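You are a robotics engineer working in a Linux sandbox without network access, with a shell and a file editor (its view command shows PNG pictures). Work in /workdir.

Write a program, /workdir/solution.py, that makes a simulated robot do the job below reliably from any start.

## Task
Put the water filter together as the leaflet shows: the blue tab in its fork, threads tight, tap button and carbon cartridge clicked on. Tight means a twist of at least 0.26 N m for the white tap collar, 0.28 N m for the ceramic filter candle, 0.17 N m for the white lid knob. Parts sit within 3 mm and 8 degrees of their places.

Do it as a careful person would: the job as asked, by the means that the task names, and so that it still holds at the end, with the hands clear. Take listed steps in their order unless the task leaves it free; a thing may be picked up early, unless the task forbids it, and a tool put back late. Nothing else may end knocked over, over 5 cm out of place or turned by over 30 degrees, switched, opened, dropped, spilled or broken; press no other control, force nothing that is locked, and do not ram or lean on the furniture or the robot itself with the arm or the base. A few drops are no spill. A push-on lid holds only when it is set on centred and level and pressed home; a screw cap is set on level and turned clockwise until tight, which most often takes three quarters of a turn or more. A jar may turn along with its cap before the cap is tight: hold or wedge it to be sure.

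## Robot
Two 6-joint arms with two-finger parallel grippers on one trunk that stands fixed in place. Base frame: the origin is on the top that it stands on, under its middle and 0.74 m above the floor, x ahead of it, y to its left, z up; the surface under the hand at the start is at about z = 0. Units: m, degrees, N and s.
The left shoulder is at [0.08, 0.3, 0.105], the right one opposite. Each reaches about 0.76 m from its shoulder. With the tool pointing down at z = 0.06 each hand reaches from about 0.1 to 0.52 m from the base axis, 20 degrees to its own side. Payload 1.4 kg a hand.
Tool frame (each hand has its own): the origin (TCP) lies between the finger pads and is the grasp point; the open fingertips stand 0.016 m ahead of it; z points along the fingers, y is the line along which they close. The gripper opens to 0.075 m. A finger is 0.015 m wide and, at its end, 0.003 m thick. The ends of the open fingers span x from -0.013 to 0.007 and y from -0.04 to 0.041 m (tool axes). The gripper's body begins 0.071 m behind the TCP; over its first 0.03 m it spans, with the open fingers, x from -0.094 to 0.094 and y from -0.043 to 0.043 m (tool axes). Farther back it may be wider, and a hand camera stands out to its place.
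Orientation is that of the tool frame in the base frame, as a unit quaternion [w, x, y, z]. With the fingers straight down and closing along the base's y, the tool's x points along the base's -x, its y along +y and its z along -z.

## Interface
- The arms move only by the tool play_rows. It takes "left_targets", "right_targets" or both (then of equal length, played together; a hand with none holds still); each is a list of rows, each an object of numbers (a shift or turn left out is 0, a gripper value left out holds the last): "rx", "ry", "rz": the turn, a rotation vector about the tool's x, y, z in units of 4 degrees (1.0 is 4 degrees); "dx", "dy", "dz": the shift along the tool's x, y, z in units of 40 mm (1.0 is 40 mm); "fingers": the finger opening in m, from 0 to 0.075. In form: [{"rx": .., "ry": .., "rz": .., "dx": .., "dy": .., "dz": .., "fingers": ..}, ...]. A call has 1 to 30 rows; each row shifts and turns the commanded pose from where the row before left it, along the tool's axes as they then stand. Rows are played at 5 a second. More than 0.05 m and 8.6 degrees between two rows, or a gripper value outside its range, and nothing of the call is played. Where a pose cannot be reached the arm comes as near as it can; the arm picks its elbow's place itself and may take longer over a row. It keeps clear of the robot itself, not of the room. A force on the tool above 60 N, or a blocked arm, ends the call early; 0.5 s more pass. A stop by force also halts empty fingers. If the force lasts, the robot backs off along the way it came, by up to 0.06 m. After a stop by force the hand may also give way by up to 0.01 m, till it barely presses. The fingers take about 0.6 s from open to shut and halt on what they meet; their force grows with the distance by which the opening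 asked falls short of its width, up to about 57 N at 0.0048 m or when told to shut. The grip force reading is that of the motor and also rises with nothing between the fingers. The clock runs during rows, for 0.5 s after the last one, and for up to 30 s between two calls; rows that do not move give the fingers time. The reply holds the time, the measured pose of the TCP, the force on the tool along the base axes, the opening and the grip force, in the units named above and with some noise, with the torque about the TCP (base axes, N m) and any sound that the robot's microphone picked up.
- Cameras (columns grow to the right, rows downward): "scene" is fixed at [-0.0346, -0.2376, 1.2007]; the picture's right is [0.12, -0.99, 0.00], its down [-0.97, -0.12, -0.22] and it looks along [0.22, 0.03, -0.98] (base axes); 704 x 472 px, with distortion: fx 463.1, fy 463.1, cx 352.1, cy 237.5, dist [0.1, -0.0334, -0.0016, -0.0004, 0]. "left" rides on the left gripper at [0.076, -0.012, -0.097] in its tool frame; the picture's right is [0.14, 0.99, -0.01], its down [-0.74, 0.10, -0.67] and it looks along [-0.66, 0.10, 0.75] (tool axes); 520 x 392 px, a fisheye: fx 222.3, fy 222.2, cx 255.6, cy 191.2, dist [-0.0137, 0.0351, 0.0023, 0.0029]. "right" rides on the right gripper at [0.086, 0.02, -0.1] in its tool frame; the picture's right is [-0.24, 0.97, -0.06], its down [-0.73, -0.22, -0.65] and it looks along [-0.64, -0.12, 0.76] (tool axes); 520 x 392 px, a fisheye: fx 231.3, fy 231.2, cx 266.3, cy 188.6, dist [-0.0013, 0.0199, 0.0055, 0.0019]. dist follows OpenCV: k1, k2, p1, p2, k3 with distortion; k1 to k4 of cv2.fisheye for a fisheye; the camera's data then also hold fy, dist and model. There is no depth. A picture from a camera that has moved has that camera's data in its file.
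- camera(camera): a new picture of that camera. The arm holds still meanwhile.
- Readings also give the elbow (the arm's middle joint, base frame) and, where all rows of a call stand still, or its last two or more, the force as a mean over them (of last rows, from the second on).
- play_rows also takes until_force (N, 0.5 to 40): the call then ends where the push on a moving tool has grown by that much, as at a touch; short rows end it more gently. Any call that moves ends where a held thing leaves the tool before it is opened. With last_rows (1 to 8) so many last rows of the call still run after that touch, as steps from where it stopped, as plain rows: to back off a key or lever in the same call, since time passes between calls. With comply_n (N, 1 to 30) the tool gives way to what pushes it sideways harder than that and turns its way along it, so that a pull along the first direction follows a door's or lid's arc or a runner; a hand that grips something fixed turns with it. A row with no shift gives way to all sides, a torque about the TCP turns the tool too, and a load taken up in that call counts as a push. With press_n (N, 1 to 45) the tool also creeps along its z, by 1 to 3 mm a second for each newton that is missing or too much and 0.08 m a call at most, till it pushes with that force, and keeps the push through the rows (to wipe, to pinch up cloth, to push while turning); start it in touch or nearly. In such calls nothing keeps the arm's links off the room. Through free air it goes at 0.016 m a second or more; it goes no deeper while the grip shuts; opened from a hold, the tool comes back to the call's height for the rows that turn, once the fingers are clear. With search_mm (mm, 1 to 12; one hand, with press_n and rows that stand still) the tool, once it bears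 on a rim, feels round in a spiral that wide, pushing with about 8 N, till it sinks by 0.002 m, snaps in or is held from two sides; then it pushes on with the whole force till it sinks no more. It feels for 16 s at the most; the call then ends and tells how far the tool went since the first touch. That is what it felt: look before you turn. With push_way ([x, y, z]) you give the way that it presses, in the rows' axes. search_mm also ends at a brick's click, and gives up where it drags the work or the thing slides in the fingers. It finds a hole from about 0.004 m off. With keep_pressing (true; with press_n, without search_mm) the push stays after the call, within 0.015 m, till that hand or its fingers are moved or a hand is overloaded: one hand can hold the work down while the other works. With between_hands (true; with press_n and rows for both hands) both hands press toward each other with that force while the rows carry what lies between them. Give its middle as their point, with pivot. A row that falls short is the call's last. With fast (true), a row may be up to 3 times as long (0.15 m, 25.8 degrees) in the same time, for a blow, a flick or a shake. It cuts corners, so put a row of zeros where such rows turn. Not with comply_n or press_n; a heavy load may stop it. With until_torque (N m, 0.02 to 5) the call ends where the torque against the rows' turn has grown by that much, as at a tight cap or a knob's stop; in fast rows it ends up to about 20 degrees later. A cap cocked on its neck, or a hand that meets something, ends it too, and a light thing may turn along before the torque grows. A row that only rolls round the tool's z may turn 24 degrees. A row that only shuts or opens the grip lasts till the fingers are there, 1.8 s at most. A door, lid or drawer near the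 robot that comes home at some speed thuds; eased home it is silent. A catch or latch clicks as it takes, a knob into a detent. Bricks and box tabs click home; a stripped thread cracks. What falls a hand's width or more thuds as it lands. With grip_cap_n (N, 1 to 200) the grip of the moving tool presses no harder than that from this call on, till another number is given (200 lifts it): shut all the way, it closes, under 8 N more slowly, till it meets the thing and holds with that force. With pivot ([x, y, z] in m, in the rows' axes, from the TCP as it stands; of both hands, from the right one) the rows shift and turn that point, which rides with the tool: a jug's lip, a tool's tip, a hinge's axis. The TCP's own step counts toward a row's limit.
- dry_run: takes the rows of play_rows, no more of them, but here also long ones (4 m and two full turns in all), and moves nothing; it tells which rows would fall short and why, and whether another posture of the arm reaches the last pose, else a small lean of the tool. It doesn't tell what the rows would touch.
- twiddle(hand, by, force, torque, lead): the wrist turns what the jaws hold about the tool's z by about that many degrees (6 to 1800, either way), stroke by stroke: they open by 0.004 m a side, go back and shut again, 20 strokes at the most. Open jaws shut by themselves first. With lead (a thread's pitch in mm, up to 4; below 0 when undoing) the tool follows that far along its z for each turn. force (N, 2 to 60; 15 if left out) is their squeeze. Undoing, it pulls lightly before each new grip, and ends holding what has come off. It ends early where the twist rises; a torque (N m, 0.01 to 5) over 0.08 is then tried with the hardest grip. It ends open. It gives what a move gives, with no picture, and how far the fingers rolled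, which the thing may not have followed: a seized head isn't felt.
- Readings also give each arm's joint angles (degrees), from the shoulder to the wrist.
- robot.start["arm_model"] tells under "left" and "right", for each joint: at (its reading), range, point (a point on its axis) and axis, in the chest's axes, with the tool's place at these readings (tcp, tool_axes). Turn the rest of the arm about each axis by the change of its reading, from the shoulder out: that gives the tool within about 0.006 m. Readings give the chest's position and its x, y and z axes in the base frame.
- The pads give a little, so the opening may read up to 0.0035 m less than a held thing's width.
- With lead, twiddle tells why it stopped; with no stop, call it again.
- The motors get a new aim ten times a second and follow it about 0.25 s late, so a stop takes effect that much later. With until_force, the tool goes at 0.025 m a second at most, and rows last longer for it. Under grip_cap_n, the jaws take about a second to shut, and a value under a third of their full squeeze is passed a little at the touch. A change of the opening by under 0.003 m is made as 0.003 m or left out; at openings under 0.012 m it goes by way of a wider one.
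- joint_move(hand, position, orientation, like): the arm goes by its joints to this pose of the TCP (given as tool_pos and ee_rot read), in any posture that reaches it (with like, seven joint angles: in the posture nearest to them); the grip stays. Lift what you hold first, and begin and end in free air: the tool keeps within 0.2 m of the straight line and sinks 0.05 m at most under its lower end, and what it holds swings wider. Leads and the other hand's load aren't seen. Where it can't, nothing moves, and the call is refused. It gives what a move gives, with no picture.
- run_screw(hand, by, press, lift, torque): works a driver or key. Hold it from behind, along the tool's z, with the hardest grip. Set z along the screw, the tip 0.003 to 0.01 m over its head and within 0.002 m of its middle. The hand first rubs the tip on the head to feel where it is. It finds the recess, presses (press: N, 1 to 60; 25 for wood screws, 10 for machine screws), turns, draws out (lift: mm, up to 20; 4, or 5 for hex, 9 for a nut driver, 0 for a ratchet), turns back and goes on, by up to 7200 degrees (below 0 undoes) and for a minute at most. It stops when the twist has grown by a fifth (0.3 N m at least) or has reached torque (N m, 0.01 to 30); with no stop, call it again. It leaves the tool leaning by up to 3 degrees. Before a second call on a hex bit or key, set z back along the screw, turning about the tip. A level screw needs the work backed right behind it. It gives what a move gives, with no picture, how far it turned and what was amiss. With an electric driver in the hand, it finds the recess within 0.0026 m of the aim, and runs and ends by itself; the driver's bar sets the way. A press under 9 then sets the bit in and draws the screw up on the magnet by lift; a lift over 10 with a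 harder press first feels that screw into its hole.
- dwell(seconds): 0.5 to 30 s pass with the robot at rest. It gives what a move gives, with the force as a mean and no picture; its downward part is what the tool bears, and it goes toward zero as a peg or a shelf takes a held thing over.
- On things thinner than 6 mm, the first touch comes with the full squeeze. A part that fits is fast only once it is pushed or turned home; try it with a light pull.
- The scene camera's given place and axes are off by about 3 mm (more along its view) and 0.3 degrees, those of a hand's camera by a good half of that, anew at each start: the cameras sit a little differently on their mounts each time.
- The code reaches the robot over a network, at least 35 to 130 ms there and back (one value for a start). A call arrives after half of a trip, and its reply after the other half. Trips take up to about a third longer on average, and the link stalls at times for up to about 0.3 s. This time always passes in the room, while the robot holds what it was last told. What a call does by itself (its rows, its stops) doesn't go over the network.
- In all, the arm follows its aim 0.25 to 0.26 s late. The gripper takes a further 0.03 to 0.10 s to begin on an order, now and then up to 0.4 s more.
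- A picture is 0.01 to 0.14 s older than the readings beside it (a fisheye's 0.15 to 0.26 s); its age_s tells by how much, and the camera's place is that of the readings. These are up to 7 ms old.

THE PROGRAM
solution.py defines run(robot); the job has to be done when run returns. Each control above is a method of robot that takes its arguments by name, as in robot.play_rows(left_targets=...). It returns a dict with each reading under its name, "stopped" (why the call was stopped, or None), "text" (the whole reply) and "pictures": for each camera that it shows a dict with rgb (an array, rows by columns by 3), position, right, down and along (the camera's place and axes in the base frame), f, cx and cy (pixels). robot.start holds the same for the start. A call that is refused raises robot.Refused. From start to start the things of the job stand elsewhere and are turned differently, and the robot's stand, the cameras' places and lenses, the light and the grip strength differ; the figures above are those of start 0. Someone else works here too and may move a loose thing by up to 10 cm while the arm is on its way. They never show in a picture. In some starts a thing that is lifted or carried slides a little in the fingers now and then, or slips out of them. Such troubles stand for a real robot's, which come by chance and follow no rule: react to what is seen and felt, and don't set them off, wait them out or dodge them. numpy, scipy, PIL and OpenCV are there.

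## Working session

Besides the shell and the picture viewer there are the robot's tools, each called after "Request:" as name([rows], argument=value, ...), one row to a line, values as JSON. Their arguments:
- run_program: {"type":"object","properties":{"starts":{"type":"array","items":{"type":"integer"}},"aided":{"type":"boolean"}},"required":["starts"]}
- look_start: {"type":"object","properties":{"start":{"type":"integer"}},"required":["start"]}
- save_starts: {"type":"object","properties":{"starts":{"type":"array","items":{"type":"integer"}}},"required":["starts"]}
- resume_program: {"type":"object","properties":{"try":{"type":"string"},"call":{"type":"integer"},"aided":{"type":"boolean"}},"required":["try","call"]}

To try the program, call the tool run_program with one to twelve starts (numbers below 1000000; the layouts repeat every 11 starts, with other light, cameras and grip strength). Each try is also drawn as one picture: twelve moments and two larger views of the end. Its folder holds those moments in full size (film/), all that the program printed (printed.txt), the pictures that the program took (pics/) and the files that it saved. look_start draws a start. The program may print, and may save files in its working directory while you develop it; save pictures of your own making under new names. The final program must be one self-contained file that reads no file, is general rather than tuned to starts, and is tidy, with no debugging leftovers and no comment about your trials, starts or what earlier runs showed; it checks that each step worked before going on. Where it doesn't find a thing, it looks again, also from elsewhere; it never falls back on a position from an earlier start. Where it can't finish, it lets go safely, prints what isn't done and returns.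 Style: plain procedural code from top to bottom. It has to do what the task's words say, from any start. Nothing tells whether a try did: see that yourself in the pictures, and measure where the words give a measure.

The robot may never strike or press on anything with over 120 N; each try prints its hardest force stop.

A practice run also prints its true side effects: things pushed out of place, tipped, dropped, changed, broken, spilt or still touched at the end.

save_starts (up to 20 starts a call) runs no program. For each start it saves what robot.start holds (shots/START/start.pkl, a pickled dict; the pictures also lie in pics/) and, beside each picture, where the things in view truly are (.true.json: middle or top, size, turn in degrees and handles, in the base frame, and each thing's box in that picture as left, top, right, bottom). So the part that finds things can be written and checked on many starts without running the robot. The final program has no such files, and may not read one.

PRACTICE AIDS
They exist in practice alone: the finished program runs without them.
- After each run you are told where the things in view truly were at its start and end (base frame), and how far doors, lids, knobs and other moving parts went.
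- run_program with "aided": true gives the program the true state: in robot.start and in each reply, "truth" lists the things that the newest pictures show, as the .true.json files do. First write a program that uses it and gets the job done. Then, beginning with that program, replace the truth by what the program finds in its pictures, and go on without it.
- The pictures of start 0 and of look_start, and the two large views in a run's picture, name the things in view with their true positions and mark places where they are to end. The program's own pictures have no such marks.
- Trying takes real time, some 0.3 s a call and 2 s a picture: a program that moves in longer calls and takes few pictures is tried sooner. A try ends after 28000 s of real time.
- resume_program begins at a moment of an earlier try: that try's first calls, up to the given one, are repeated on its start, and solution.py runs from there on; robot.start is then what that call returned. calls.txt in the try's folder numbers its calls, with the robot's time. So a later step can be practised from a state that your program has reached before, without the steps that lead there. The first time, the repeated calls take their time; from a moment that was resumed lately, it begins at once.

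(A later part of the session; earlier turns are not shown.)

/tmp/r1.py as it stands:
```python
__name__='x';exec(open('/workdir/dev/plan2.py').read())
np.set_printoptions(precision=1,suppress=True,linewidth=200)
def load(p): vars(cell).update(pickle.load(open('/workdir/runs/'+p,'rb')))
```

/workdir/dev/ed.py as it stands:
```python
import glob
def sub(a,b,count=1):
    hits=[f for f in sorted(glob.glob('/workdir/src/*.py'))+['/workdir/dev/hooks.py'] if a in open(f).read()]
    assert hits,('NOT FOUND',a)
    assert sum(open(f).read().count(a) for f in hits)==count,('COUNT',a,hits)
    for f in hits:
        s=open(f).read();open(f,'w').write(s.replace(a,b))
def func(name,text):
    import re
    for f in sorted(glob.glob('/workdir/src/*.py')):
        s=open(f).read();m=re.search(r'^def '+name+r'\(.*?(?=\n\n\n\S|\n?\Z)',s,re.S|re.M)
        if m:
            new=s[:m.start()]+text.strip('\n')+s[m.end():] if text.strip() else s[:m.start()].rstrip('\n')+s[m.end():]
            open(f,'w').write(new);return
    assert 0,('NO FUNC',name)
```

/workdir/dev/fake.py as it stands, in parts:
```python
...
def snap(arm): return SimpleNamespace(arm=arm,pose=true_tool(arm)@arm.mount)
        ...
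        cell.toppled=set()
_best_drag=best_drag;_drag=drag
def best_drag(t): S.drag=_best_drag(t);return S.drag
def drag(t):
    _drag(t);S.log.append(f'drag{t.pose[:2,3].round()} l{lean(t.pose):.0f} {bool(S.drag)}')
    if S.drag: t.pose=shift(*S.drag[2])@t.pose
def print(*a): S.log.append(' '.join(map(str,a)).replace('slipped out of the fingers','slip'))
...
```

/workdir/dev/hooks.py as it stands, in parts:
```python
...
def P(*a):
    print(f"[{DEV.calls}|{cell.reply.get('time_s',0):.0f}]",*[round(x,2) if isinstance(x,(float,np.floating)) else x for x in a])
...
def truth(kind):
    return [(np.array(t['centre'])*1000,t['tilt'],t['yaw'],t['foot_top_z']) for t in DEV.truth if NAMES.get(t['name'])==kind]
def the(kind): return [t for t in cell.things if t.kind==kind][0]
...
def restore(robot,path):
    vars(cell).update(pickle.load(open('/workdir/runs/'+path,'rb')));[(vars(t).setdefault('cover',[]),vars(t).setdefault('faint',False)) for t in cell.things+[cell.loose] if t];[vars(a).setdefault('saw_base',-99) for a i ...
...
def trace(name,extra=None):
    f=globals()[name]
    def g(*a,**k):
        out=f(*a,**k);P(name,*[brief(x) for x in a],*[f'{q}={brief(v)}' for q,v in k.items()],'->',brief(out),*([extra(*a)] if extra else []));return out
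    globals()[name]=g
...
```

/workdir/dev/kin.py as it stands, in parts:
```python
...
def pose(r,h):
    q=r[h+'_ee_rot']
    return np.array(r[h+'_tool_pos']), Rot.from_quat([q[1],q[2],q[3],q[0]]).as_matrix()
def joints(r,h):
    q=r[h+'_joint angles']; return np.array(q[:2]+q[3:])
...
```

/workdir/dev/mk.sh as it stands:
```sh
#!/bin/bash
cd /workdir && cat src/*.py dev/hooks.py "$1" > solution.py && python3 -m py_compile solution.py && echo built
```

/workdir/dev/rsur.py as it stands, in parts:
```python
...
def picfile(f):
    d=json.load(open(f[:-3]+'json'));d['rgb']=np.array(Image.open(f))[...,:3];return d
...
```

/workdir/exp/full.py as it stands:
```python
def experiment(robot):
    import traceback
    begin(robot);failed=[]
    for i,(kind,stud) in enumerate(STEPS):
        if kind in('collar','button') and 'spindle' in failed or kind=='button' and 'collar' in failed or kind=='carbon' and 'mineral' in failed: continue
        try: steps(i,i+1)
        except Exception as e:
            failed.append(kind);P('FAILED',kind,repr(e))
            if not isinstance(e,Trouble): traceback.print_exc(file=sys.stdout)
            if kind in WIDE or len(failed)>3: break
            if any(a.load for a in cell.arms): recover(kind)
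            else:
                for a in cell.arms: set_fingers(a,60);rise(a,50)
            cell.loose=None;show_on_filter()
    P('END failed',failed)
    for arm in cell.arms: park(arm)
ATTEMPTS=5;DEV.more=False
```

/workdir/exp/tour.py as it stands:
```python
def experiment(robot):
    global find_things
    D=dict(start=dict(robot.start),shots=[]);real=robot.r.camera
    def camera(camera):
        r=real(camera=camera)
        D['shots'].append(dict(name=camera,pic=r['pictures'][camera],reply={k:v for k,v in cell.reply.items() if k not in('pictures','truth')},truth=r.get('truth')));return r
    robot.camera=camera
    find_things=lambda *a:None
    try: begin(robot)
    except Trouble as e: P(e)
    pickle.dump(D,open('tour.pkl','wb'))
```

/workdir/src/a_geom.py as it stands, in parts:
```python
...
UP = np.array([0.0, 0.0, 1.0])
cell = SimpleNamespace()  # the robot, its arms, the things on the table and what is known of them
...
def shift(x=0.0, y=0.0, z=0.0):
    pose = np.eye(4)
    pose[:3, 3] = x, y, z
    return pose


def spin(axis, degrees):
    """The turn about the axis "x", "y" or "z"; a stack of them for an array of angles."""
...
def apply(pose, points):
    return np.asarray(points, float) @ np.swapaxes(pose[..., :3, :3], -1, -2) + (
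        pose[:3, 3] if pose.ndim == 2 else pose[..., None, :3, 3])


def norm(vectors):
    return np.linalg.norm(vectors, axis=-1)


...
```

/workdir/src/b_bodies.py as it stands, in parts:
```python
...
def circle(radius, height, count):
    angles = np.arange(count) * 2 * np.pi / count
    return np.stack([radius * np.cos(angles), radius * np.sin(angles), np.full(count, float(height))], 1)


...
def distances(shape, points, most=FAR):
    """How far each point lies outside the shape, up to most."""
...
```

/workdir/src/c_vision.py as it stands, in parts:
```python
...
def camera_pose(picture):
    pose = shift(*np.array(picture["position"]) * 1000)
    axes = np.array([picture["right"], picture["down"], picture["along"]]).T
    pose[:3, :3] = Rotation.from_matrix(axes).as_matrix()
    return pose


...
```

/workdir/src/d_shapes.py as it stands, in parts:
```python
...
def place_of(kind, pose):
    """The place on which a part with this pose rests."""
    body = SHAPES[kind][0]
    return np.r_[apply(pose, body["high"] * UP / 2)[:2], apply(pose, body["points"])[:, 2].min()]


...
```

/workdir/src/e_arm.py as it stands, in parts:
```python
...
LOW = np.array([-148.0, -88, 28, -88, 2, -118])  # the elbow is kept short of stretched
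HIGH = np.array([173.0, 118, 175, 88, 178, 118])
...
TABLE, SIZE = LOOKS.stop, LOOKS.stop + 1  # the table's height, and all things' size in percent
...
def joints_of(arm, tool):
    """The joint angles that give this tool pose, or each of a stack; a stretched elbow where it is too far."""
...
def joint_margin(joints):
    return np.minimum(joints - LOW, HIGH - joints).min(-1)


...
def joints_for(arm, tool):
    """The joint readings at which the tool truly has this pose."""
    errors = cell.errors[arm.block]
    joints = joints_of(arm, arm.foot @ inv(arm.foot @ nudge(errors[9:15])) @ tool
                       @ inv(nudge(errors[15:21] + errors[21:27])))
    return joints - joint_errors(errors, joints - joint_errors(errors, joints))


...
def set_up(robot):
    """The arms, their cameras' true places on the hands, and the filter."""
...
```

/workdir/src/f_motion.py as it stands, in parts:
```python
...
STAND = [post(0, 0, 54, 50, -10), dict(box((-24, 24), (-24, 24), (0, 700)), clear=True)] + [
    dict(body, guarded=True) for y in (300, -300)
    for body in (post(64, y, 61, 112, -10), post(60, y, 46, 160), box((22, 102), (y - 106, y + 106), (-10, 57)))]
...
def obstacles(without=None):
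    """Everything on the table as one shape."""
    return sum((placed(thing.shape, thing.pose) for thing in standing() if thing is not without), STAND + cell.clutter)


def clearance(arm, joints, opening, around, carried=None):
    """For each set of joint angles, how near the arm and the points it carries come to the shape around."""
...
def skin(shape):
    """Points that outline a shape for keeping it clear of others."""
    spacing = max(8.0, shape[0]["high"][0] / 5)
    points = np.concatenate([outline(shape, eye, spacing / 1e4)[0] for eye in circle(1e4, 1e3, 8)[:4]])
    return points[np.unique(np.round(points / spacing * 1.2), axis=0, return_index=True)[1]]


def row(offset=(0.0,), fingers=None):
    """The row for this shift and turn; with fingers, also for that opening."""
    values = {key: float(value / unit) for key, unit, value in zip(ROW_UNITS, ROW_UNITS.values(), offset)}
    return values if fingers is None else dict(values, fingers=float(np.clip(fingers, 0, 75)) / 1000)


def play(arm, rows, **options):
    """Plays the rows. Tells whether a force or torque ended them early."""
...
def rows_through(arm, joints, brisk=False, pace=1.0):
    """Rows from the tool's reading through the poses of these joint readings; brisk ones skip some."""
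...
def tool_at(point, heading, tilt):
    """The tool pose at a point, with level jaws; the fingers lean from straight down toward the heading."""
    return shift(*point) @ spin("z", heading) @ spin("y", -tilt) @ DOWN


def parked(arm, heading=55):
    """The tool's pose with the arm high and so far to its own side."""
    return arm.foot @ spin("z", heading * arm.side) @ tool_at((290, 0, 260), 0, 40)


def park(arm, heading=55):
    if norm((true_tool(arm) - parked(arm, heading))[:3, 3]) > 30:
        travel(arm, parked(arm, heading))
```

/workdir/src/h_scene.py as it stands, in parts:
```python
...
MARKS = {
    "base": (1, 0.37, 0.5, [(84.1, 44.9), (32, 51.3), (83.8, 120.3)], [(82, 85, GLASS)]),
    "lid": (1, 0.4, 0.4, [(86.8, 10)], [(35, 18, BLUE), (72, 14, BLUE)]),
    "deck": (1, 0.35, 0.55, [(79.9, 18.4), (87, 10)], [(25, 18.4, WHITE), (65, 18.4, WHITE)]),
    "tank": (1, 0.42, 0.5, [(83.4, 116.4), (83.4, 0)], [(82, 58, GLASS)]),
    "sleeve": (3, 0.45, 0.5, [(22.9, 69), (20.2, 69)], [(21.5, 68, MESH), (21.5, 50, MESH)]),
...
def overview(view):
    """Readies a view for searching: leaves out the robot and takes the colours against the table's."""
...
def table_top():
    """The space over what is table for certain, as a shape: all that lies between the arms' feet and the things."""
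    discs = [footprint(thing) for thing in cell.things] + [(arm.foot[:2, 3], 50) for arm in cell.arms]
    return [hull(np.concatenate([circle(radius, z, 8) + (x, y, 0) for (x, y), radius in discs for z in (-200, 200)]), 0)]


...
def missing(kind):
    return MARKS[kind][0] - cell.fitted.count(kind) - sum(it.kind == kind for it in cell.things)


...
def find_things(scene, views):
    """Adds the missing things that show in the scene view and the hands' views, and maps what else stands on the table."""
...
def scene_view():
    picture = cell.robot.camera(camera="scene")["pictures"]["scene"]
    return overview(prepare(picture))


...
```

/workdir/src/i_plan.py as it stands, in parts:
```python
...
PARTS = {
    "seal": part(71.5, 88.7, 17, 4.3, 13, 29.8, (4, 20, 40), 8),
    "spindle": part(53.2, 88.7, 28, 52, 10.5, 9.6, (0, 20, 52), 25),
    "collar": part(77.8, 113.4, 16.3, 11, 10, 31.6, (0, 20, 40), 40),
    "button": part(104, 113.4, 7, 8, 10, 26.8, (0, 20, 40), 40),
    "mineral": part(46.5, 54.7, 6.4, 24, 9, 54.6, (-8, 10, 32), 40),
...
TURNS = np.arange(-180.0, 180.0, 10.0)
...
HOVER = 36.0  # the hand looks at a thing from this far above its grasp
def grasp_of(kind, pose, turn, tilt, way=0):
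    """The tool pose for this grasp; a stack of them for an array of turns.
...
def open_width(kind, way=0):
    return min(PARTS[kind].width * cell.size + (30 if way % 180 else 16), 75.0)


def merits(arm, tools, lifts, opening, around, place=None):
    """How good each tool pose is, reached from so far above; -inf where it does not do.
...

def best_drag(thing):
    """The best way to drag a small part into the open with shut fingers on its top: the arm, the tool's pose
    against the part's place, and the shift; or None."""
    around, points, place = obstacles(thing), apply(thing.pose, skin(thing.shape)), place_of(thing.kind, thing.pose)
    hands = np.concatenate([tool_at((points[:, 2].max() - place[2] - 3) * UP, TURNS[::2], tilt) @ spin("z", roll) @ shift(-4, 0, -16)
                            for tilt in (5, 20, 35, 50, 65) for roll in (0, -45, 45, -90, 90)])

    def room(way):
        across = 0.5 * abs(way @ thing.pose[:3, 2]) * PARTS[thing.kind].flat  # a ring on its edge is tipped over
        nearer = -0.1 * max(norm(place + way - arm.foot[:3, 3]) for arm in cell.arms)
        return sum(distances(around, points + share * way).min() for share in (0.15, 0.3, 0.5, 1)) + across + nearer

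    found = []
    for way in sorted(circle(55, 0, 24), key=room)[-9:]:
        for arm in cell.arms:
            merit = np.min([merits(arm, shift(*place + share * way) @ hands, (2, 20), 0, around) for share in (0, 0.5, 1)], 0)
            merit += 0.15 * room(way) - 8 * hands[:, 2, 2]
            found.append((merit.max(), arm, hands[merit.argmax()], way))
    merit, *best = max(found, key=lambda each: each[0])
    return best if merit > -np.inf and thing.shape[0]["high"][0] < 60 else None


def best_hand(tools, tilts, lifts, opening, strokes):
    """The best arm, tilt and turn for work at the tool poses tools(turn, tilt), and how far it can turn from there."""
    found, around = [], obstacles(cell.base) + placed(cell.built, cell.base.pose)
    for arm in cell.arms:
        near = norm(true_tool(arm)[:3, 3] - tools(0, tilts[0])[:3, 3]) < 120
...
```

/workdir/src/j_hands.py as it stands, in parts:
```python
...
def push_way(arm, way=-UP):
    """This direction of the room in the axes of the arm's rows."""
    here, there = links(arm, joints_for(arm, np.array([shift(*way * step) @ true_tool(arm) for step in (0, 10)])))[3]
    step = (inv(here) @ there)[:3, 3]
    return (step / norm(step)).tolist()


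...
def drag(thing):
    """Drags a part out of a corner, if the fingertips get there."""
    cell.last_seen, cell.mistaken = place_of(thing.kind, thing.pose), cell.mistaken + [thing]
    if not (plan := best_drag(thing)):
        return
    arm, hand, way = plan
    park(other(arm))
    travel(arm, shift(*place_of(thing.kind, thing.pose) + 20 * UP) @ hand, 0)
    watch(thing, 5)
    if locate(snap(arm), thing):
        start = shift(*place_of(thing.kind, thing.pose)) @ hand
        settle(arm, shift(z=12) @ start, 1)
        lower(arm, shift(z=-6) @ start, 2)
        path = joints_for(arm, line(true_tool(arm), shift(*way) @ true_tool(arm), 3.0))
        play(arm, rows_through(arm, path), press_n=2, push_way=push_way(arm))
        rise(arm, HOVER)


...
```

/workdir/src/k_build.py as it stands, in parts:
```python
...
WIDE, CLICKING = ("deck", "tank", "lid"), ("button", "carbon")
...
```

View /tmp/v.jpg

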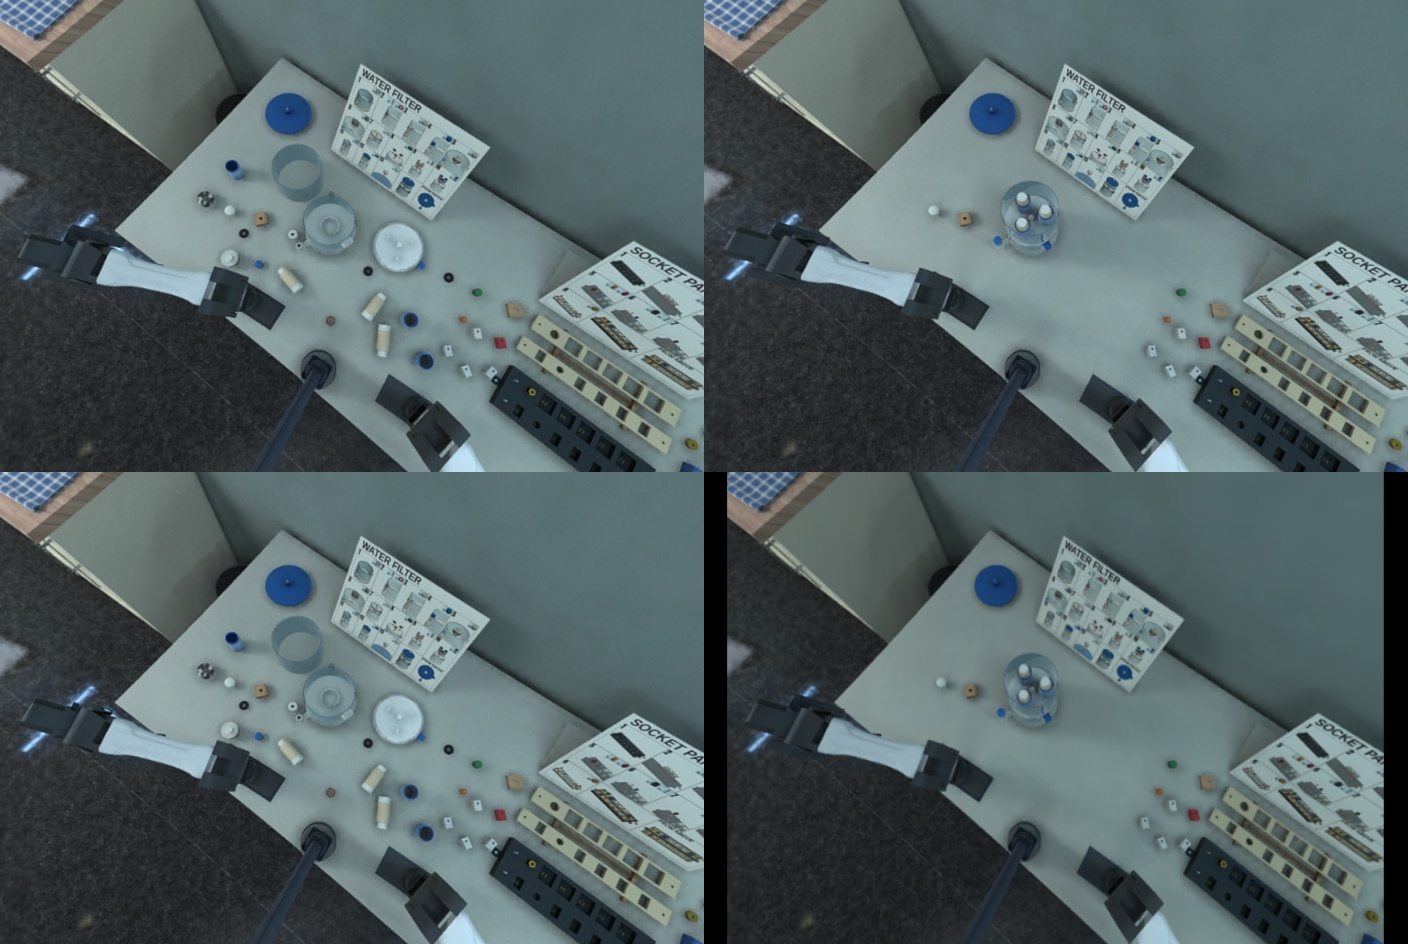

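```bash
cd /workdir && cat /tmp/sp0.py; cat /tmp/r2.py; sed -n '/^def tour_views/,/^def /p' dev/tour.py; head -8 dev/tour.py | cut -c1-200
```

```text
__name__='x';exec(open('/workdir/dev/rsur.py').read())
TRUE={0:(161,115),1:(152,49),2:(164,47),3:(463,-379),4:(261,635),5:(309,-53),6:(271,136),7:(492,260),9:(514,300),10:(328,-95)}
def true_at(r,name):
    n=int(r.split('start')[1])%11
    for f in sorted(glob.glob('/workdir/shots/*/pics/*.true.json')):
        if int(f.split('/')[3])%11==n:
            d=json.load(open(f));d=d['things'] if isinstance(d,dict) else d
            for t in d:
                if t['name']==name: return np.r_[np.array(t['centre'][:2])*1000,0]
def opened(r):
    c,V=pickle.load(open(f'/tmp/sur/{r}.pkl','rb'));vars(cell).update(c);return V
def rgb_of(v):
    im=unpacked(v.image);return im[...,:1]+im[...,1:]
exec(open('/tmp/r1.py').read())
def offline_snap(r,n,opening=None):
    f=glob.glob(f'/workdir/runs/{r}/pics/{n:03d}_*.png')[0];d=json.load(open(f[:-3]+'json'));d['rgb']=np.array(Image.open(f))[...,:3]
    arm=cell.arms['right' in f];view=prepare(d);view.arm,view.joints=arm,joints_of(arm,view.pose@inv(arm.bracket));arm.joints=view.joints
    other(arm).joints=joints_of(other(arm),parked(other(arm)))
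    if opening is not None: arm.opening=opening
    return take_up(view)
_fit=fit;IMS=[]
def fit(view,shape,pose,spread,screen):
    f=_fit(view,shape,pose,spread,screen);e=visible_edges(view,shape,f.pose,screen)
    im=crop(view,[(f.pose,e)],300) if len(e[0]) else np.zeros((300,300,3),np.uint8);cv2.putText(im,f'{f.score:.2f} v{norm(f.values):.1f} n{len(e[0])}',(2,14),0,0.5,(255,255,0),1);IMS.append(im);return f
def tour_views(n,keep=range(8)):
    D=pickle.load(open(f'/workdir/runs/068_start{n}/tour.pkl','rb'));R=SimpleNamespace(start=D['start']);set_up(R)
    views=[overview(prepare(D['start']['pictures']['scene']))]
    for i,s in enumerate(D['shots']):
        note(s['reply']);R.camera=lambda camera:{'pictures':{camera:s['pic']}}
        views.append(scene_view() if s['name']=='scene' else overview(snap(cell.arms[s['name']=='right'])))
    return views
def sheet(I,w=390,h=294,n=4):
# offline harness for the tour data
exec(open('/workdir/dev/det.py').read().split("\nif __name__")[0])
import time
np.set_printoptions(precision=2,suppress=True,linewidth=200)
TOURS=[45,28,53,35,18,42,54,38,36,30,44,59]
def tour_views(n,keep=range(8)):
    D=pickle.load(open(f'/workdir/runs/068_start{n}/tour.pkl','rb'));R=SimpleNamespace(start=D['start']);set_up(R)
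    views=[overview(prepare(D['start']['pictures']['scene']))]
```

```bash
cd /workdir && cmp solution.py old/plain_a.py && cat dev/rsur.py
```

```text
# replays the first survey of a whole run from its pictures
import os;os.environ['OMP_NUM_THREADS']=os.environ['OPENBLAS_NUM_THREADS']='1'
_nm=__name__;exec(open('/tmp/r1.py').read());cv2.setNumThreads(1)
def picfile(f):
    d=json.load(open(f[:-3]+'json'));d['rgb']=np.array(Image.open(f))[...,:3];return d
def run_views(r):
    load(f'{r}/s1.pkl');known=SimpleNamespace(**vars(cell))
    cell.count,cell.built,cell.covered,cell.things,cell.mistaken,cell.fitted,cell.toppled=0,SHAPES['base'],0,[],[],[],set()
    cell.base=cell.watched=cell.size=cell.loose=cell.first_view=None
    cell.errors=np.zeros(SIZE+1);cell.doubt=np.diag(np.square(ARM_DOUBT*2+[0]*9+[5,2.0]))
    PP=sorted(glob.glob(f'/workdir/runs/{r}/pics/*.png'),key=lambda p:int(p.split('/')[-1].split('_')[0]))
    for arm in cell.arms:
        arm.joints=joints_of(arm,camera_pose(picfile(f'/workdir/runs/{r}/pics/000_{arm.name}.png'))@inv(arm.bracket));arm.load=None;arm.opening=75
        slopes=slopes_of(lambda errors:true_tool(arm,errors=errors)[:3,3],cell.errors)
        cell.doubt-=cell.doubt@slopes.T@inv(slopes@cell.doubt@slopes.T+16*np.eye(3))@slopes@cell.doubt
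    V=[]
    for f in PP[3:]:
        d=picfile(f);cell.robot=SimpleNamespace(camera=lambda camera:{'pictures':{camera:d}})
        for arm in cell.arms: arm.joints=joints_of(arm,parked(arm,105))
        if 'scene' in f: V.append(scene_view());continue
        arm=cell.arms['right' in f.split('/')[-1]];arm.joints=joints_of(arm,camera_pose(d)@inv(arm.bracket));arm.opening=0
        if abs(abs(arm.joints[5])-90)>12 or len(V)>24: break
        V.append(overview(snap(arm)))
    for arm in cell.arms: arm.joints=joints_of(arm,parked(arm,105))
    cell.first_view=V[0];cell.robot=None
    return V,known
if _nm=='__main__':
    # state just before the spindle is looked for
    _c=candidates
    class Stop(Exception): pass
    def candidates(views,kind,*a):
        if kind=='knob': raise Stop
        return _c(views,kind,*a)
    os.makedirs('/tmp/sur',exist_ok=True)
    for r in sys.argv[1:]:
        V,known=run_views(r)
        try: find_things(V[0],V[1:])
        except Stop: pickle.dump((vars(cell),V),open(f'/tmp/sur/{r}.pkl','wb'));print(r,len(V),[k for k in MARKS if missing(k)],flush=True)
```

Request:
save_starts(starts=[1008,1003])

```text
shots/1008: start.pkl, pics/000_scene.true.json, pics/000_right.true.json, pics/000_left.true.json
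shots/1003: start.pkl, pics/000_scene.true.json, pics/000_right.true.json, pics/000_left.true.json
```

```bash
cd /workdir && cat > dev/psur.py <<'E'
__name__='x';exec(open('/workdir/dev/rsur.py').read())
def plain_views(r):
    st=pickle.load(open(f'/workdir/shots/{r.split("start")[1]}/start.pkl','rb'));set_up(SimpleNamespace(start=st))
    PP=sorted(glob.glob(f'/workdir/runs/{r}/pics/*.png'),key=lambda p:int(p.split('/')[-1].split('_')[0]));V=[]
    for f in PP[3:]:
        d=picfile(f);cell.robot=SimpleNamespace(camera=lambda camera:{'pictures':{camera:d}})
        for arm in cell.arms: arm.joints=joints_of(arm,parked(arm,105))
        if 'scene' in f: V.append(scene_view());continue
        arm=cell.arms['right' in f.split('/')[-1]];arm.joints=joints_of(arm,camera_pose(d)@inv(arm.bracket));arm.opening=0
        if abs(abs(arm.joints[5])-90)>12 or len(V)>24: break
        V.append(overview(snap(arm)))
    for arm in cell.arms: arm.joints=joints_of(arm,parked(arm,105))
    cell.first_view=V[0];cell.robot=None
    return V
E
cat > /tmp/e4.py <<'E'
exec(open('/workdir/dev/psur.py').read())
V=plain_views('078_start1008');find_things(V[0],V[1:]);cell.table_top=table_top()
pickle.dump({k:v for k,v in vars(cell).items() if k not in('robot','reply')},open('/tmp/c1008.pkl','wb'))
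print([(t.kind,t.pose[:3,3].round()) for t in cell.things if t.kind in WIDE],cell.size,cell.errors[TABLE],[k for k in MARKS if missing(k)])
E
time python3 /tmp/e4.py; cat > /tmp/e5.py <<'E'
exec(open('/tmp/r1.py').read())
vars(cell).update(pickle.load(open('/tmp/c1008.pkl','rb')))
lid=[t for t in cell.things if t.kind=='lid'][0];cell.things=[cell.base,lid];arm=cell.arms[0];print(arm.mount[:3,3],LOW,HIGH)
for tilt in range(44,76,2):
    T=grasp_of('lid',lid.pose,np.array([20.]),tilt);q=np.array([joints_for(arm,shift(z=l)@T) for l in (0,HOVER)])
    print(tilt,q[:,0],joint_margin(q).ravel(),[clearance(arm,x,open_width('lid'),obstacles(lid)) for x in q],clearance(arm,q[0],38,STAND))
E
python3 /tmp/e5.py | tr -d '\n' | sed 's/\]\([4-7][0-9] \[\[\)/]\n\1/g'; sed -n '/^def joints_of/,/^def note/p' src/e_arm.py
```

```text
[('lid', array([690., 575.,   0.])), ('deck', array([460., -25.,   0.])), ('tank', array([492., 391.,   0.]))] 0.9723600395481412 0.2502682385176884 []
[ 82.7 -16.9 -98.8] [-148.  -88.   28.  -88.    2. -118.] [173. 118. 175.  88. 178. 118.]
44 [[-23.   76.   13.7  48.   89.9  -3.1] [-23.   72.4  13.7  51.6  89.9  -3.1]] [-14.3 -14.3] [array([20.2]), array([22.])] [20.2]
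46 [[-23.1  76.3  13.7  45.7  89.8  -3.1] [-23.1  72.7  13.7  49.3  89.8  -3. ]] [-14.3 -14.3] [array([17.4]), array([22.])] [17.4]
48 [[-23.1  76.7  13.7  43.4  89.6  -3. ] [-23.1  73.   13.7  47.1  89.7  -3. ]] [-14.3 -14.3] [array([14.5]), array([22.])] [14.5]
50 [[-23.2  76.8  13.7  41.2  89.5  -2.9] [-23.1  73.1  13.7  44.9  89.5  -2.9]] [-14.3 -14.3] [array([13.3]), array([22.])] [13.3]
52 [[-23.2  77.1  13.7  39.   89.4  -2.9] [-23.2  73.3  13.7  42.8  89.4  -2.8]] [-14.3 -14.3] [array([12.]), array([22.])] [12.]
54 [[-23.2  68.2  32.3  27.1  89.3  -2.8] [-23.2  73.5  13.7  40.6  89.3  -2.8]] [  4.3 -14.3] [array([9.]), array([22.])] [9.]
56 [[-23.3  64.6  40.6  20.5  89.1  -2.7] [-23.2  66.   29.6  30.1  89.2  -2.7]] [12.6  1.6] [array([4.9]), array([22.])] [4.9]
58 [[-23.3  62.1  46.9  14.7  89.   -2.6] [-23.3  61.9  39.1  22.7  89.   -2.6]] [18.9 11.1] [array([-0.2]), array([22.])] [-0.2]
60 [[-23.3  60.2  52.1   9.4  88.9  -2.5] [-23.3  59.2  45.8  16.7  88.9  -2.5]] [24.1 17.8] [array([-5.2]), array([22.])] [-5.2]
62 [[-23.4  58.7  56.5   4.5  88.8  -2.4] [-23.3  57.1  51.3  11.4  88.8  -2.4]] [28.5 23.3] [array([-10.3]), array([22.])] [-10.3]
64 [[-23.4  57.5  60.4  -0.2  88.7  -2.3] [-23.4  55.5  55.8   6.4  88.7  -2.3]] [32.4 27.8] [array([-15.3]), array([20.7])] [-15.3]
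66 [[-23.4  56.6  63.9  -4.7  88.6  -2.2] [-23.4  54.2  59.9   1.6  88.6  -2.2]] [35.9 31.9] [array([-20.2]), array([15.8])] [-20.2]
68 [[-23.5  55.9  66.9  -9.1  88.5  -2.1] [-23.5  53.2  63.4  -2.9  88.5  -2.1]] [38.9 35.4] [array([-25.2]), array([10.8])] [-25.2]
70 [[-23.5  55.4  69.7 -13.4  88.4  -2. ] [-23.5  52.5  66.6  -7.3  88.4  -2. ]] [41.7 38.6] [array([-30.]), array([6.])] [-30.]
72 [[-23.5  55.1  72.2 -17.5  88.3  -1.8] [-23.5  51.9  69.5 -11.6  88.3  -1.8]] [44.2 41.5] [array([-34.9]), array([1.1])] [-34.9]
74 [[-23.6  54.9  74.4 -21.6  88.2  -1.7] [-23.5  51.5  72.1 -15.9  88.2  -1.7]] [46.4 44.1] [array([-39.7]), array([-3.7])] [-39.7]def joints_of(arm, tool):
    """The joint angles that give this tool pose, or each of a stack; a stretched elbow where it is too far."""
    wrist = inv(arm.foot) @ tool @ WRIST @ DOWN
    heading = bearing(wrist[..., :3, 3])
    wrist = spin("z", -heading) @ wrist
    swing = np.degrees(np.arcsin(np.clip(-wrist[..., 1, 2], -1, 1)))
    pitch = np.arctan2(wrist[..., 0, 2], wrist[..., 2, 2])
    roll = bearing((spin("x", -swing) @ spin("y", -np.degrees(pitch)) @ wrist)[..., :3, 0])
    out, up = wrist[..., 0, 3] - 20 + 74 * np.sin(pitch), wrist[..., 2, 3] - 105 + 74 * np.cos(pitch)
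    fore = np.hypot(245, 60)
    cosine = (out ** 2 + up ** 2 - 264 ** 2 - fore ** 2) / (2 * 264 * fore)
    bend = np.arccos(np.clip(cosine, -1, 1))
    shoulder = np.degrees(np.arctan2(out, up) - np.arctan2(fore * np.sin(bend), 264 + fore * np.cos(bend)))
    elbow = np.degrees(bend + np.arctan2(60, 245))
    return np.stack([-arm.side * heading, shoulder, elbow, np.degrees(pitch) + 180 - shoulder - elbow,
                     90 + arm.side * swing, arm.side * roll], -1)


def joint_margin(joints):
    return np.minimum(joints - LOW, HIGH - joints).min(-1)


def joint_errors(errors, joints):
    sag = np.zeros(joints.shape)
    sag[..., 1:4] = errors[6:9] * np.sin(np.radians(np.cumsum(joints[..., 1:4], -1)))
    return errors[:6] + sag


def true_tool(arm, joints=None, errors=None):
    """Where the tool truly is at these joint readings (the present ones if none are given)."""
    joints = arm.joints if joints is None else joints
    errors = (cell.errors if errors is None else errors)[arm.block]
    tool = links(arm, joints + joint_errors(errors, joints))[3]
    return arm.foot @ nudge(errors[9:15]) @ inv(arm.foot) @ tool @ nudge(errors[15:21] + errors[21:27])


def joints_for(arm, tool):
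    """The joint readings at which the tool truly has this pose."""
    errors = cell.errors[arm.block]
    joints = joints_of(arm, arm.foot @ inv(arm.foot @ nudge(errors[9:15])) @ tool
                       @ inv(nudge(errors[15:21] + errors[21:27])))
    return joints - joint_errors(errors, joints - joint_errors(errors, joints))


def forget(part, doubts):
    """Starts this part of the filter's state anew, at zero."""
    cell.errors[part] = cell.doubt[part, :] = cell.doubt[:, part] = 0
    cell.doubt[part, part] = np.diag(np.square(doubts))


def loosen(part, doubts):
    cell.doubt[part, part] += np.diag(np.square(doubts))


def note(reply):
real	2m7.589s
user	2m4.327s
sys	0m2.831s
```

```bash
cd /workdir && grep -n "^FAR" src/*.py; cat > /tmp/ed4.py <<'E'
exec(open('/workdir/dev/ed.py').read())
func('best_drag','''
def best_drag(thing):
    """The best way to drag a part into the open with shut fingers on its top, a wide one near its leading edge:
    the arm, the tool's pose against the part's place, and the shift; or None."""
    around, points, place = obstacles(thing), apply(thing.pose, skin(thing.shape)), place_of(thing.kind, thing.pose)
    wide = thing.kind in WIDE
    top = 18 * cell.size if wide else points[:, 2].max() - place[2]
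    hands = np.concatenate([tool_at((top - 3) * UP, TURNS[::2], tilt) @ spin("z", roll) @ shift(-4, 0, -16)
                            for tilt in (5, 20, 35, 50, 65) for roll in (0, -45, 45, -90, 90)])

    def room(way):
        across = 0.5 * abs(way @ thing.pose[:3, 2]) * PARTS[thing.kind].flat  # a ring on its edge is tipped over
        reaches = [norm(place + way - arm.foot[:3, 3]) for arm in cell.arms]
        nearer = -0.1 * max(reaches) - max(min(reaches) - 540, 0)
        return sum(distances(around, points + share * way).min() for share in (0.15, 0.3, 0.5, 1)) + across + nearer

    found = []
    for way in sorted(circle(55, 0, 24), key=room)[-9:]:
        tools = shift(*1.2 * cell.size * way * wide) @ hands
        for arm in cell.arms:
            merit = np.min([merits(arm, shift(*place + share * way) @ tools, (2, 20), 0, around) for share in (0, 0.5, 1)], 0)
            merit += 0.15 * room(way) - 8 * tools[:, 2, 2]
            found.append((merit.max(), arm, tools[merit.argmax()], way))
    merit, *best = max(found, key=lambda each: each[0])
    return best if merit > -np.inf and thing.kind != "tank" else None
''')
sub('"""Drags a part out of a corner, if the fingertips get there."""','"""Drags a part out of a corner or into reach, if the fingertips get there."""')
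E
python3 /tmp/ed4.py; cat > /tmp/e5.py <<'E'
exec(open('/tmp/r1.py').read())
vars(cell).update(pickle.load(open('/tmp/c1008.pkl','rb')))
for k in ('lid','deck'):
    t=[t for t in cell.things if t.kind==k][0]
    for d in ((0,0),(60,0),(70,70)):
        p=t.pose;t.pose=shift(*d)@p;b=best_drag(t);t.pose=p
        print(k,d,b and (b[0].name,b[1][:3,3],b[1][:3,2],b[1][:3,1],b[2]))
E
python3 /tmp/e5.py
cat > exp/t3.py <<'E'
def experiment(robot):
    restore(robot,'076_start73/s1.pkl')
    trace('locate')
    for k in ('lid','deck'):
        t=the(k);drag(t);snap(cell.arms[0]);cell.robot.camera(camera='scene');P(truth(k))
    for a in cell.arms: park(a,105)
E
dev/mk.sh exp/t3.py
```

```text
src/b_bodies.py:5:FAR = 60.0  # distances to a shape are known up to this
lid (0, 0) ('left', array([-73.8,  -2.8,  27.6]), array([ 0.4,  0.4, -0.8]), array([-0.6, -0.5, -0.6]), array([-55.,   0.,   0.]))
lid (60, 0) ('left', array([-72.4, -19.4,  27. ]), array([ 0.8,  0. , -0.6]), array([0.5, 0.7, 0.5]), array([-53.1, -14.2,   0. ]))
lid (70, 70) ('left', array([-67.5, -36.9,  24.8]), array([ 0.6,  0.5, -0.6]), array([-0.5, -0.4, -0.8]), array([-47.6, -27.5,   0. ]))
deck (0, 0) ('right', array([ 30.5, -56.2,  30.9]), array([ 0.3,  0.1, -0.9]), array([-0.3,  0.9,  0. ]), array([ 27.5, -47.6,   0. ]))
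deck (60, 0) ('right', array([-63.3, -17.7,  30.9]), array([ 0.3,  0.2, -0.9]), array([-0.6,  0.8,  0. ]), array([-53.1, -14.2,   0. ]))
deck (70, 70) ('right', array([-56.9, -33.2,  30.9]), array([ 0.3,  0.2, -0.9]), array([-0.6,  0.8,  0. ]), array([-47.6, -27.5,   0. ]))
built
```

Request:
resume_program(try="076_start73", call=166, aided=true)

```text
start 73: the program ran to its end; ended at 294 s after 30 calls; force stops 0; side effects: none; picture: runs/081_start73/film.png
truly, at the start (base frame, m): filter base middle [0.366, 0.205, 0.061], turned -110.0 degrees; red tap seal middle [0.138, 0.043, 0.0], turned -23.0 degrees; tap spindle middle [0.492, 0.26, 0.028], turned 59.0 degrees; mineral stone cartridge middle [0.135, 0.426, 0.017], turned -68.0 degrees; candle deck middle [0.456, -0.036, 0.02], turned -99.0 degrees; black rubber washer middle [0.228, 0.446, 0.0], turned 98.0 degrees; blue mesh sleeve middle [0.394, 0.592, 0.032], turned 59.0 degrees; black rubber washer middle [0.457, -0.215, 0.0], turned 81.0 degrees; blue mesh sleeve middle [0.267, -0.164, 0.032], turned -127.0 degrees; black rubber washer middle [0.336, 0.021, 0.0], turned -161.0 degrees; blue mesh sleeve middle [0.189, -0.253, 0.032], turned -16.0 degrees; clear upper tank middle [0.491, 0.39, 0.055], turned -95.0 degrees; blue filter lid middle [0.689, 0.572, 0.021], turned -67.0 degrees; white tap collar middle [0.308, 0.3, 0.008], turned -58.0 degrees; blue tap button middle [0.167, 0.339, 0.007], turned 124.0 degrees; black carbon cartridge middle [0.259, 0.62, 0.012], turned -8.0 degrees
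truly, at the end (base frame, m): filter base middle [0.311, 0.172, 0.061], turned -111.0 degrees; red tap seal middle [0.225, 0.213, 0.072], turned 38.0 degrees; tap spindle middle [0.492, 0.26, 0.028], turned 59.0 degrees; mineral stone cartridge middle [0.135, 0.426, 0.017], turned -68.0 degrees; candle deck middle [0.458, -0.038, 0.02], turned -99.0 degrees; black rubber washer middle [0.228, 0.446, 0.0], turned 98.0 degrees; blue mesh sleeve middle [0.394, 0.592, 0.032], turned 59.0 degrees; black rubber washer middle [0.457, -0.215, 0.0], turned 81.0 degrees; blue mesh sleeve middle [0.267, -0.164, 0.032], turned -127.0 degrees; black rubber washer middle [0.336, 0.021, 0.0], turned -161.0 degrees; blue mesh sleeve middle [0.189, -0.253, 0.032], turned -16.0 degrees; clear upper tank middle [0.491, 0.39, 0.055], turned -95.0 degrees; blue filter lid middle [0.685, 0.572, 0.021], turned -67.0 degrees; white tap collar middle [0.308, 0.3, 0.008], turned -58.0 degrees; blue tap button middle [0.167, 0.339, 0.007], turned 124.0 degrees; black carbon cartridge middle [0.259, 0.62, 0.012], turned -8.0 degrees
```

```bash
cd /workdir && cp old/plain_a.py solution.py; cut -c1-200 runs/080_start73/log.txt
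```

```text
cut: runs/080_start73/log.txt: No such file or directory
```

```bash
cd /workdir; cmp solution.py old/plain_a.py; cut -c1-220 runs/081_start73/log.txt; cat runs/081_start73/calls.txt | tail -32 | tr '\n' ';'; python3 - <<'E'
import glob,cv2,numpy as np
f=[x for x in sorted(glob.glob('/workdir/runs/081_start73/pics/*.png')) if 'scene' not in x][-4:];print(f)
ims=[cv2.imread(x)[::-1,::-1] for x in f]
cv2.imwrite('/tmp/v.jpg',np.vstack([np.hstack(ims[:2]),np.hstack(ims[2:])]))
E
```

```text
[166|241] best_drag lid[689. 575.  -1.] -> (left [-74.4   2.8  26.9] [-55.   0.   0.])
[169|248] locate view lid[687. 574.  -1.] -> fit(0.76 v1.0 l0)
[174|256] lower left [612.5 576.8  19.9] 2 -> 8.3 F[-0.9  0.3  3.5] T[-0.05, 0.05, -0.03] o0.0 z28.3
[177|262] drag lid[687. 574.  -1.] -> None [(array([685., 572.,  21.]), 0, -67.0, [-0.002, 0.044])]
[179|262] [(array([685., 572.,  21.]), 0, -67.0, [-0.002, 0.044])]
[179|262] best_drag deck[459. -23.  -1.] -> (right [ 30.4 -56.   30.9] [ 27.5 -47.6   0. ])
[184|271] locate view deck[460. -24.  -1.] -> fit(0.63 v0.5 l0)
[187|278] lower right [490.4 -80.   23.9] 2 -> 11.7 F[-0.1  0.1  3.1] T[-0.06, 0.04, 0.01] o0.0 z35.6
[189|283] drag deck[460. -24.  -1.] -> None [(array([458., -38.,  20.]), 0, -99.0, [-0.002, 0.042])]
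[191|283] [(array([458., -38.,  20.]), 0, -99.0, [-0.002, 0.042])]
real 37 MB 207 cpu 5 {'dry_run': [5, 2, 0], 'play_rows': [13, 15, 35], 'camera': [6, 3, 0], 'play_rows+press': [6, 13, 19]}
165 240.5 s play_rows;166 240.6 s camera;167 241.5 s dry_run;168 247.7 s play_rows;169 247.7 s camera;170 248.9 s play_rows;171 249.9 s play_rows;172 250.8 s play_rows;173 253.6 s play_rows;174 255.6 s play_rows;175 259.9 s play_rows;176 261.1 s play_rows;177 262.1 s play_rows;178 262.1 s camera;179 262.2 s camera;180 264.1 s dry_run;181 267.1 s play_rows;182 267.1 s dry_run;183 271.3 s play_rows;184 271.4 s camera;185 272.7 s play_rows;186 275.7 s play_rows;187 277.8 s play_rows;188 282.3 s play_rows;189 283.4 s play_rows;190 283.5 s camera;191 283.6 s camera;192 283.7 s dry_run;193 286.1 s play_rows;194 286.7 s dry_run;195 293.2 s play_rows;196 294.4 s play_rows;['/workdir/runs/081_start73/pics/197_left.png', '/workdir/runs/081_start73/pics/207_left.png', '/workdir/runs/081_start73/pics/213_right.png', '/workdir/runs/081_start73/pics/220_left.png']
```

View /tmp/v.jpg

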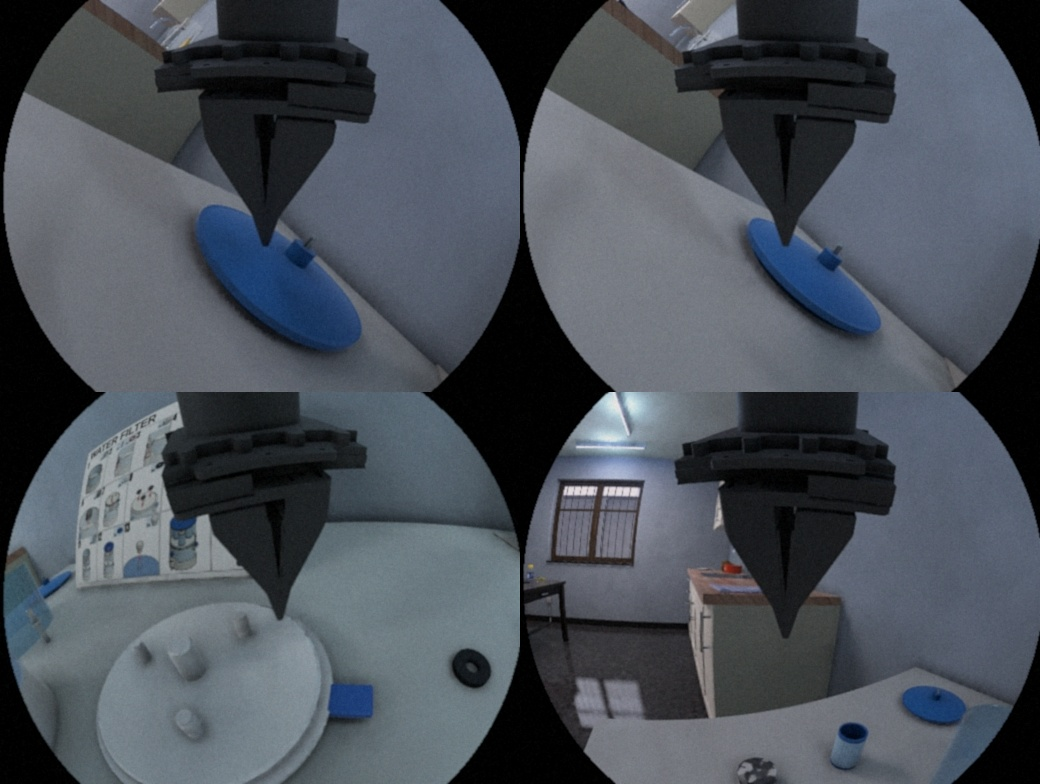

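```bash
cd /workdir && python3 - <<'E'
exec(open('/workdir/dev/ed.py').read())
sub('''        play(arm, rows_through(arm, path), press_n=2, push_way=push_way(arm))''',
'''        wide = thing.kind in WIDE
        play(arm, [row()] * 6 * wide + rows_through(arm, path), press_n=7 if wide else 2, push_way=push_way(arm))''')
E
dev/mk.sh exp/t3.py
```

```text
built
```

Request:
resume_program(try="076_start73", call=166, aided=true)

```text
start 73: the program ran to its end; ended at 298 s after 31 calls; force stops 0; side effects: none; picture: runs/082_start73/film.png
truly, at the start (base frame, m): filter base middle [0.366, 0.205, 0.061], turned -110.0 degrees; red tap seal middle [0.138, 0.043, 0.0], turned -23.0 degrees; tap spindle middle [0.492, 0.26, 0.028], turned 59.0 degrees; mineral stone cartridge middle [0.135, 0.426, 0.017], turned -68.0 degrees; candle deck middle [0.456, -0.036, 0.02], turned -99.0 degrees; black rubber washer middle [0.228, 0.446, 0.0], turned 98.0 degrees; blue mesh sleeve middle [0.394, 0.592, 0.032], turned 59.0 degrees; black rubber washer middle [0.457, -0.215, 0.0], turned 81.0 degrees; blue mesh sleeve middle [0.267, -0.164, 0.032], turned -127.0 degrees; black rubber washer middle [0.336, 0.021, 0.0], turned -161.0 degrees; blue mesh sleeve middle [0.189, -0.253, 0.032], turned -16.0 degrees; clear upper tank middle [0.491, 0.39, 0.055], turned -95.0 degrees; blue filter lid middle [0.689, 0.572, 0.021], turned -67.0 degrees; white tap collar middle [0.308, 0.3, 0.008], turned -58.0 degrees; blue tap button middle [0.167, 0.339, 0.007], turned 124.0 degrees; black carbon cartridge middle [0.259, 0.62, 0.012], turned -8.0 degrees
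truly, at the end (base frame, m): filter base middle [0.311, 0.172, 0.061], turned -111.0 degrees; red tap seal middle [0.225, 0.213, 0.072], turned 38.0 degrees; tap spindle middle [0.492, 0.26, 0.028], turned 59.0 degrees; mineral stone cartridge middle [0.135, 0.426, 0.017], turned -68.0 degrees; candle deck middle [0.475, -0.062, 0.02], turned -97.0 degrees; black rubber washer middle [0.228, 0.446, 0.0], turned 98.0 degrees; blue mesh sleeve middle [0.394, 0.592, 0.032], turned 59.0 degrees; black rubber washer middle [0.457, -0.215, 0.0], turned 81.0 degrees; blue mesh sleeve middle [0.267, -0.164, 0.032], turned -127.0 degrees; black rubber washer middle [0.336, 0.021, 0.0], turned -161.0 degrees; blue mesh sleeve middle [0.189, -0.253, 0.032], turned -16.0 degrees; clear upper tank middle [0.491, 0.39, 0.055], turned -95.0 degrees; blue filter lid middle [0.655, 0.573, 0.021], turned -67.0 degrees; white tap collar middle [0.308, 0.3, 0.008], turned -58.0 degrees; blue tap button middle [0.167, 0.339, 0.007], turned 124.0 degrees; black carbon cartridge middle [0.259, 0.62, 0.012], turned -8.0 degrees
```

```bash
cd /workdir && cp old/plain_a.py solution.py; cut -c1-200 $(ls -d runs/08*_start73 | tail -1)/log.txt
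```

```text
[166|241] best_drag lid[689. 575.  -1.] -> (left [-74.4   2.8  26.9] [-55.   0.   0.])
[169|248] locate view lid[687. 574.  -1.] -> fit(0.75 v1.0 l0)
[174|255] lower left [612.4 577.   19.9] 2 -> 8.3 F[0.3 1.  3.6] T[-0.01, 0.04, -0.01] o0.0 z28.2
[177|263] drag lid[687. 574.  -1.] -> None [(array([655., 573.,  21.]), 0, -67.0, [-0.002, 0.044])]
[179|263] [(array([655., 573.,  21.]), 0, -67.0, [-0.002, 0.044])]
[179|263] best_drag deck[459. -23.  -1.] -> (right [ 30.4 -56.   30.9] [ 27.5 -47.6   0. ])
[184|272] locate view deck[460. -24.  -1.] -> fit(0.64 v0.5 l0)
[187|279] lower right [490.3 -79.9  23.8] 2 -> 11.6 F[-0.6  0.1  3.8] T[-0.01, 0.0, -0.01] o0.0 z35.4
[190|287] drag deck[460. -24.  -1.] -> None [(array([475., -62.,  20.]), 0, -97.0, [-0.002, 0.042])]
[192|287] [(array([475., -62.,  20.]), 0, -97.0, [-0.002, 0.042])]
real 39 MB 198 cpu 5 {'dry_run': [5, 2, 0], 'play_rows': [14, 16, 36], 'camera': [6, 3, 0], 'play_rows+press': [6, 15, 21]}
```

```bash
cd /workdir && sed -i 's/press_n=7 if wide/press_n=8 if wide/' src/j_hands.py && sed -i 's/^ATTEMPTS=5/ATTEMPTS=6/' exp/full.py && dev/mk.sh exp/full.py && cp -r src old/v20
```

```text
built
```

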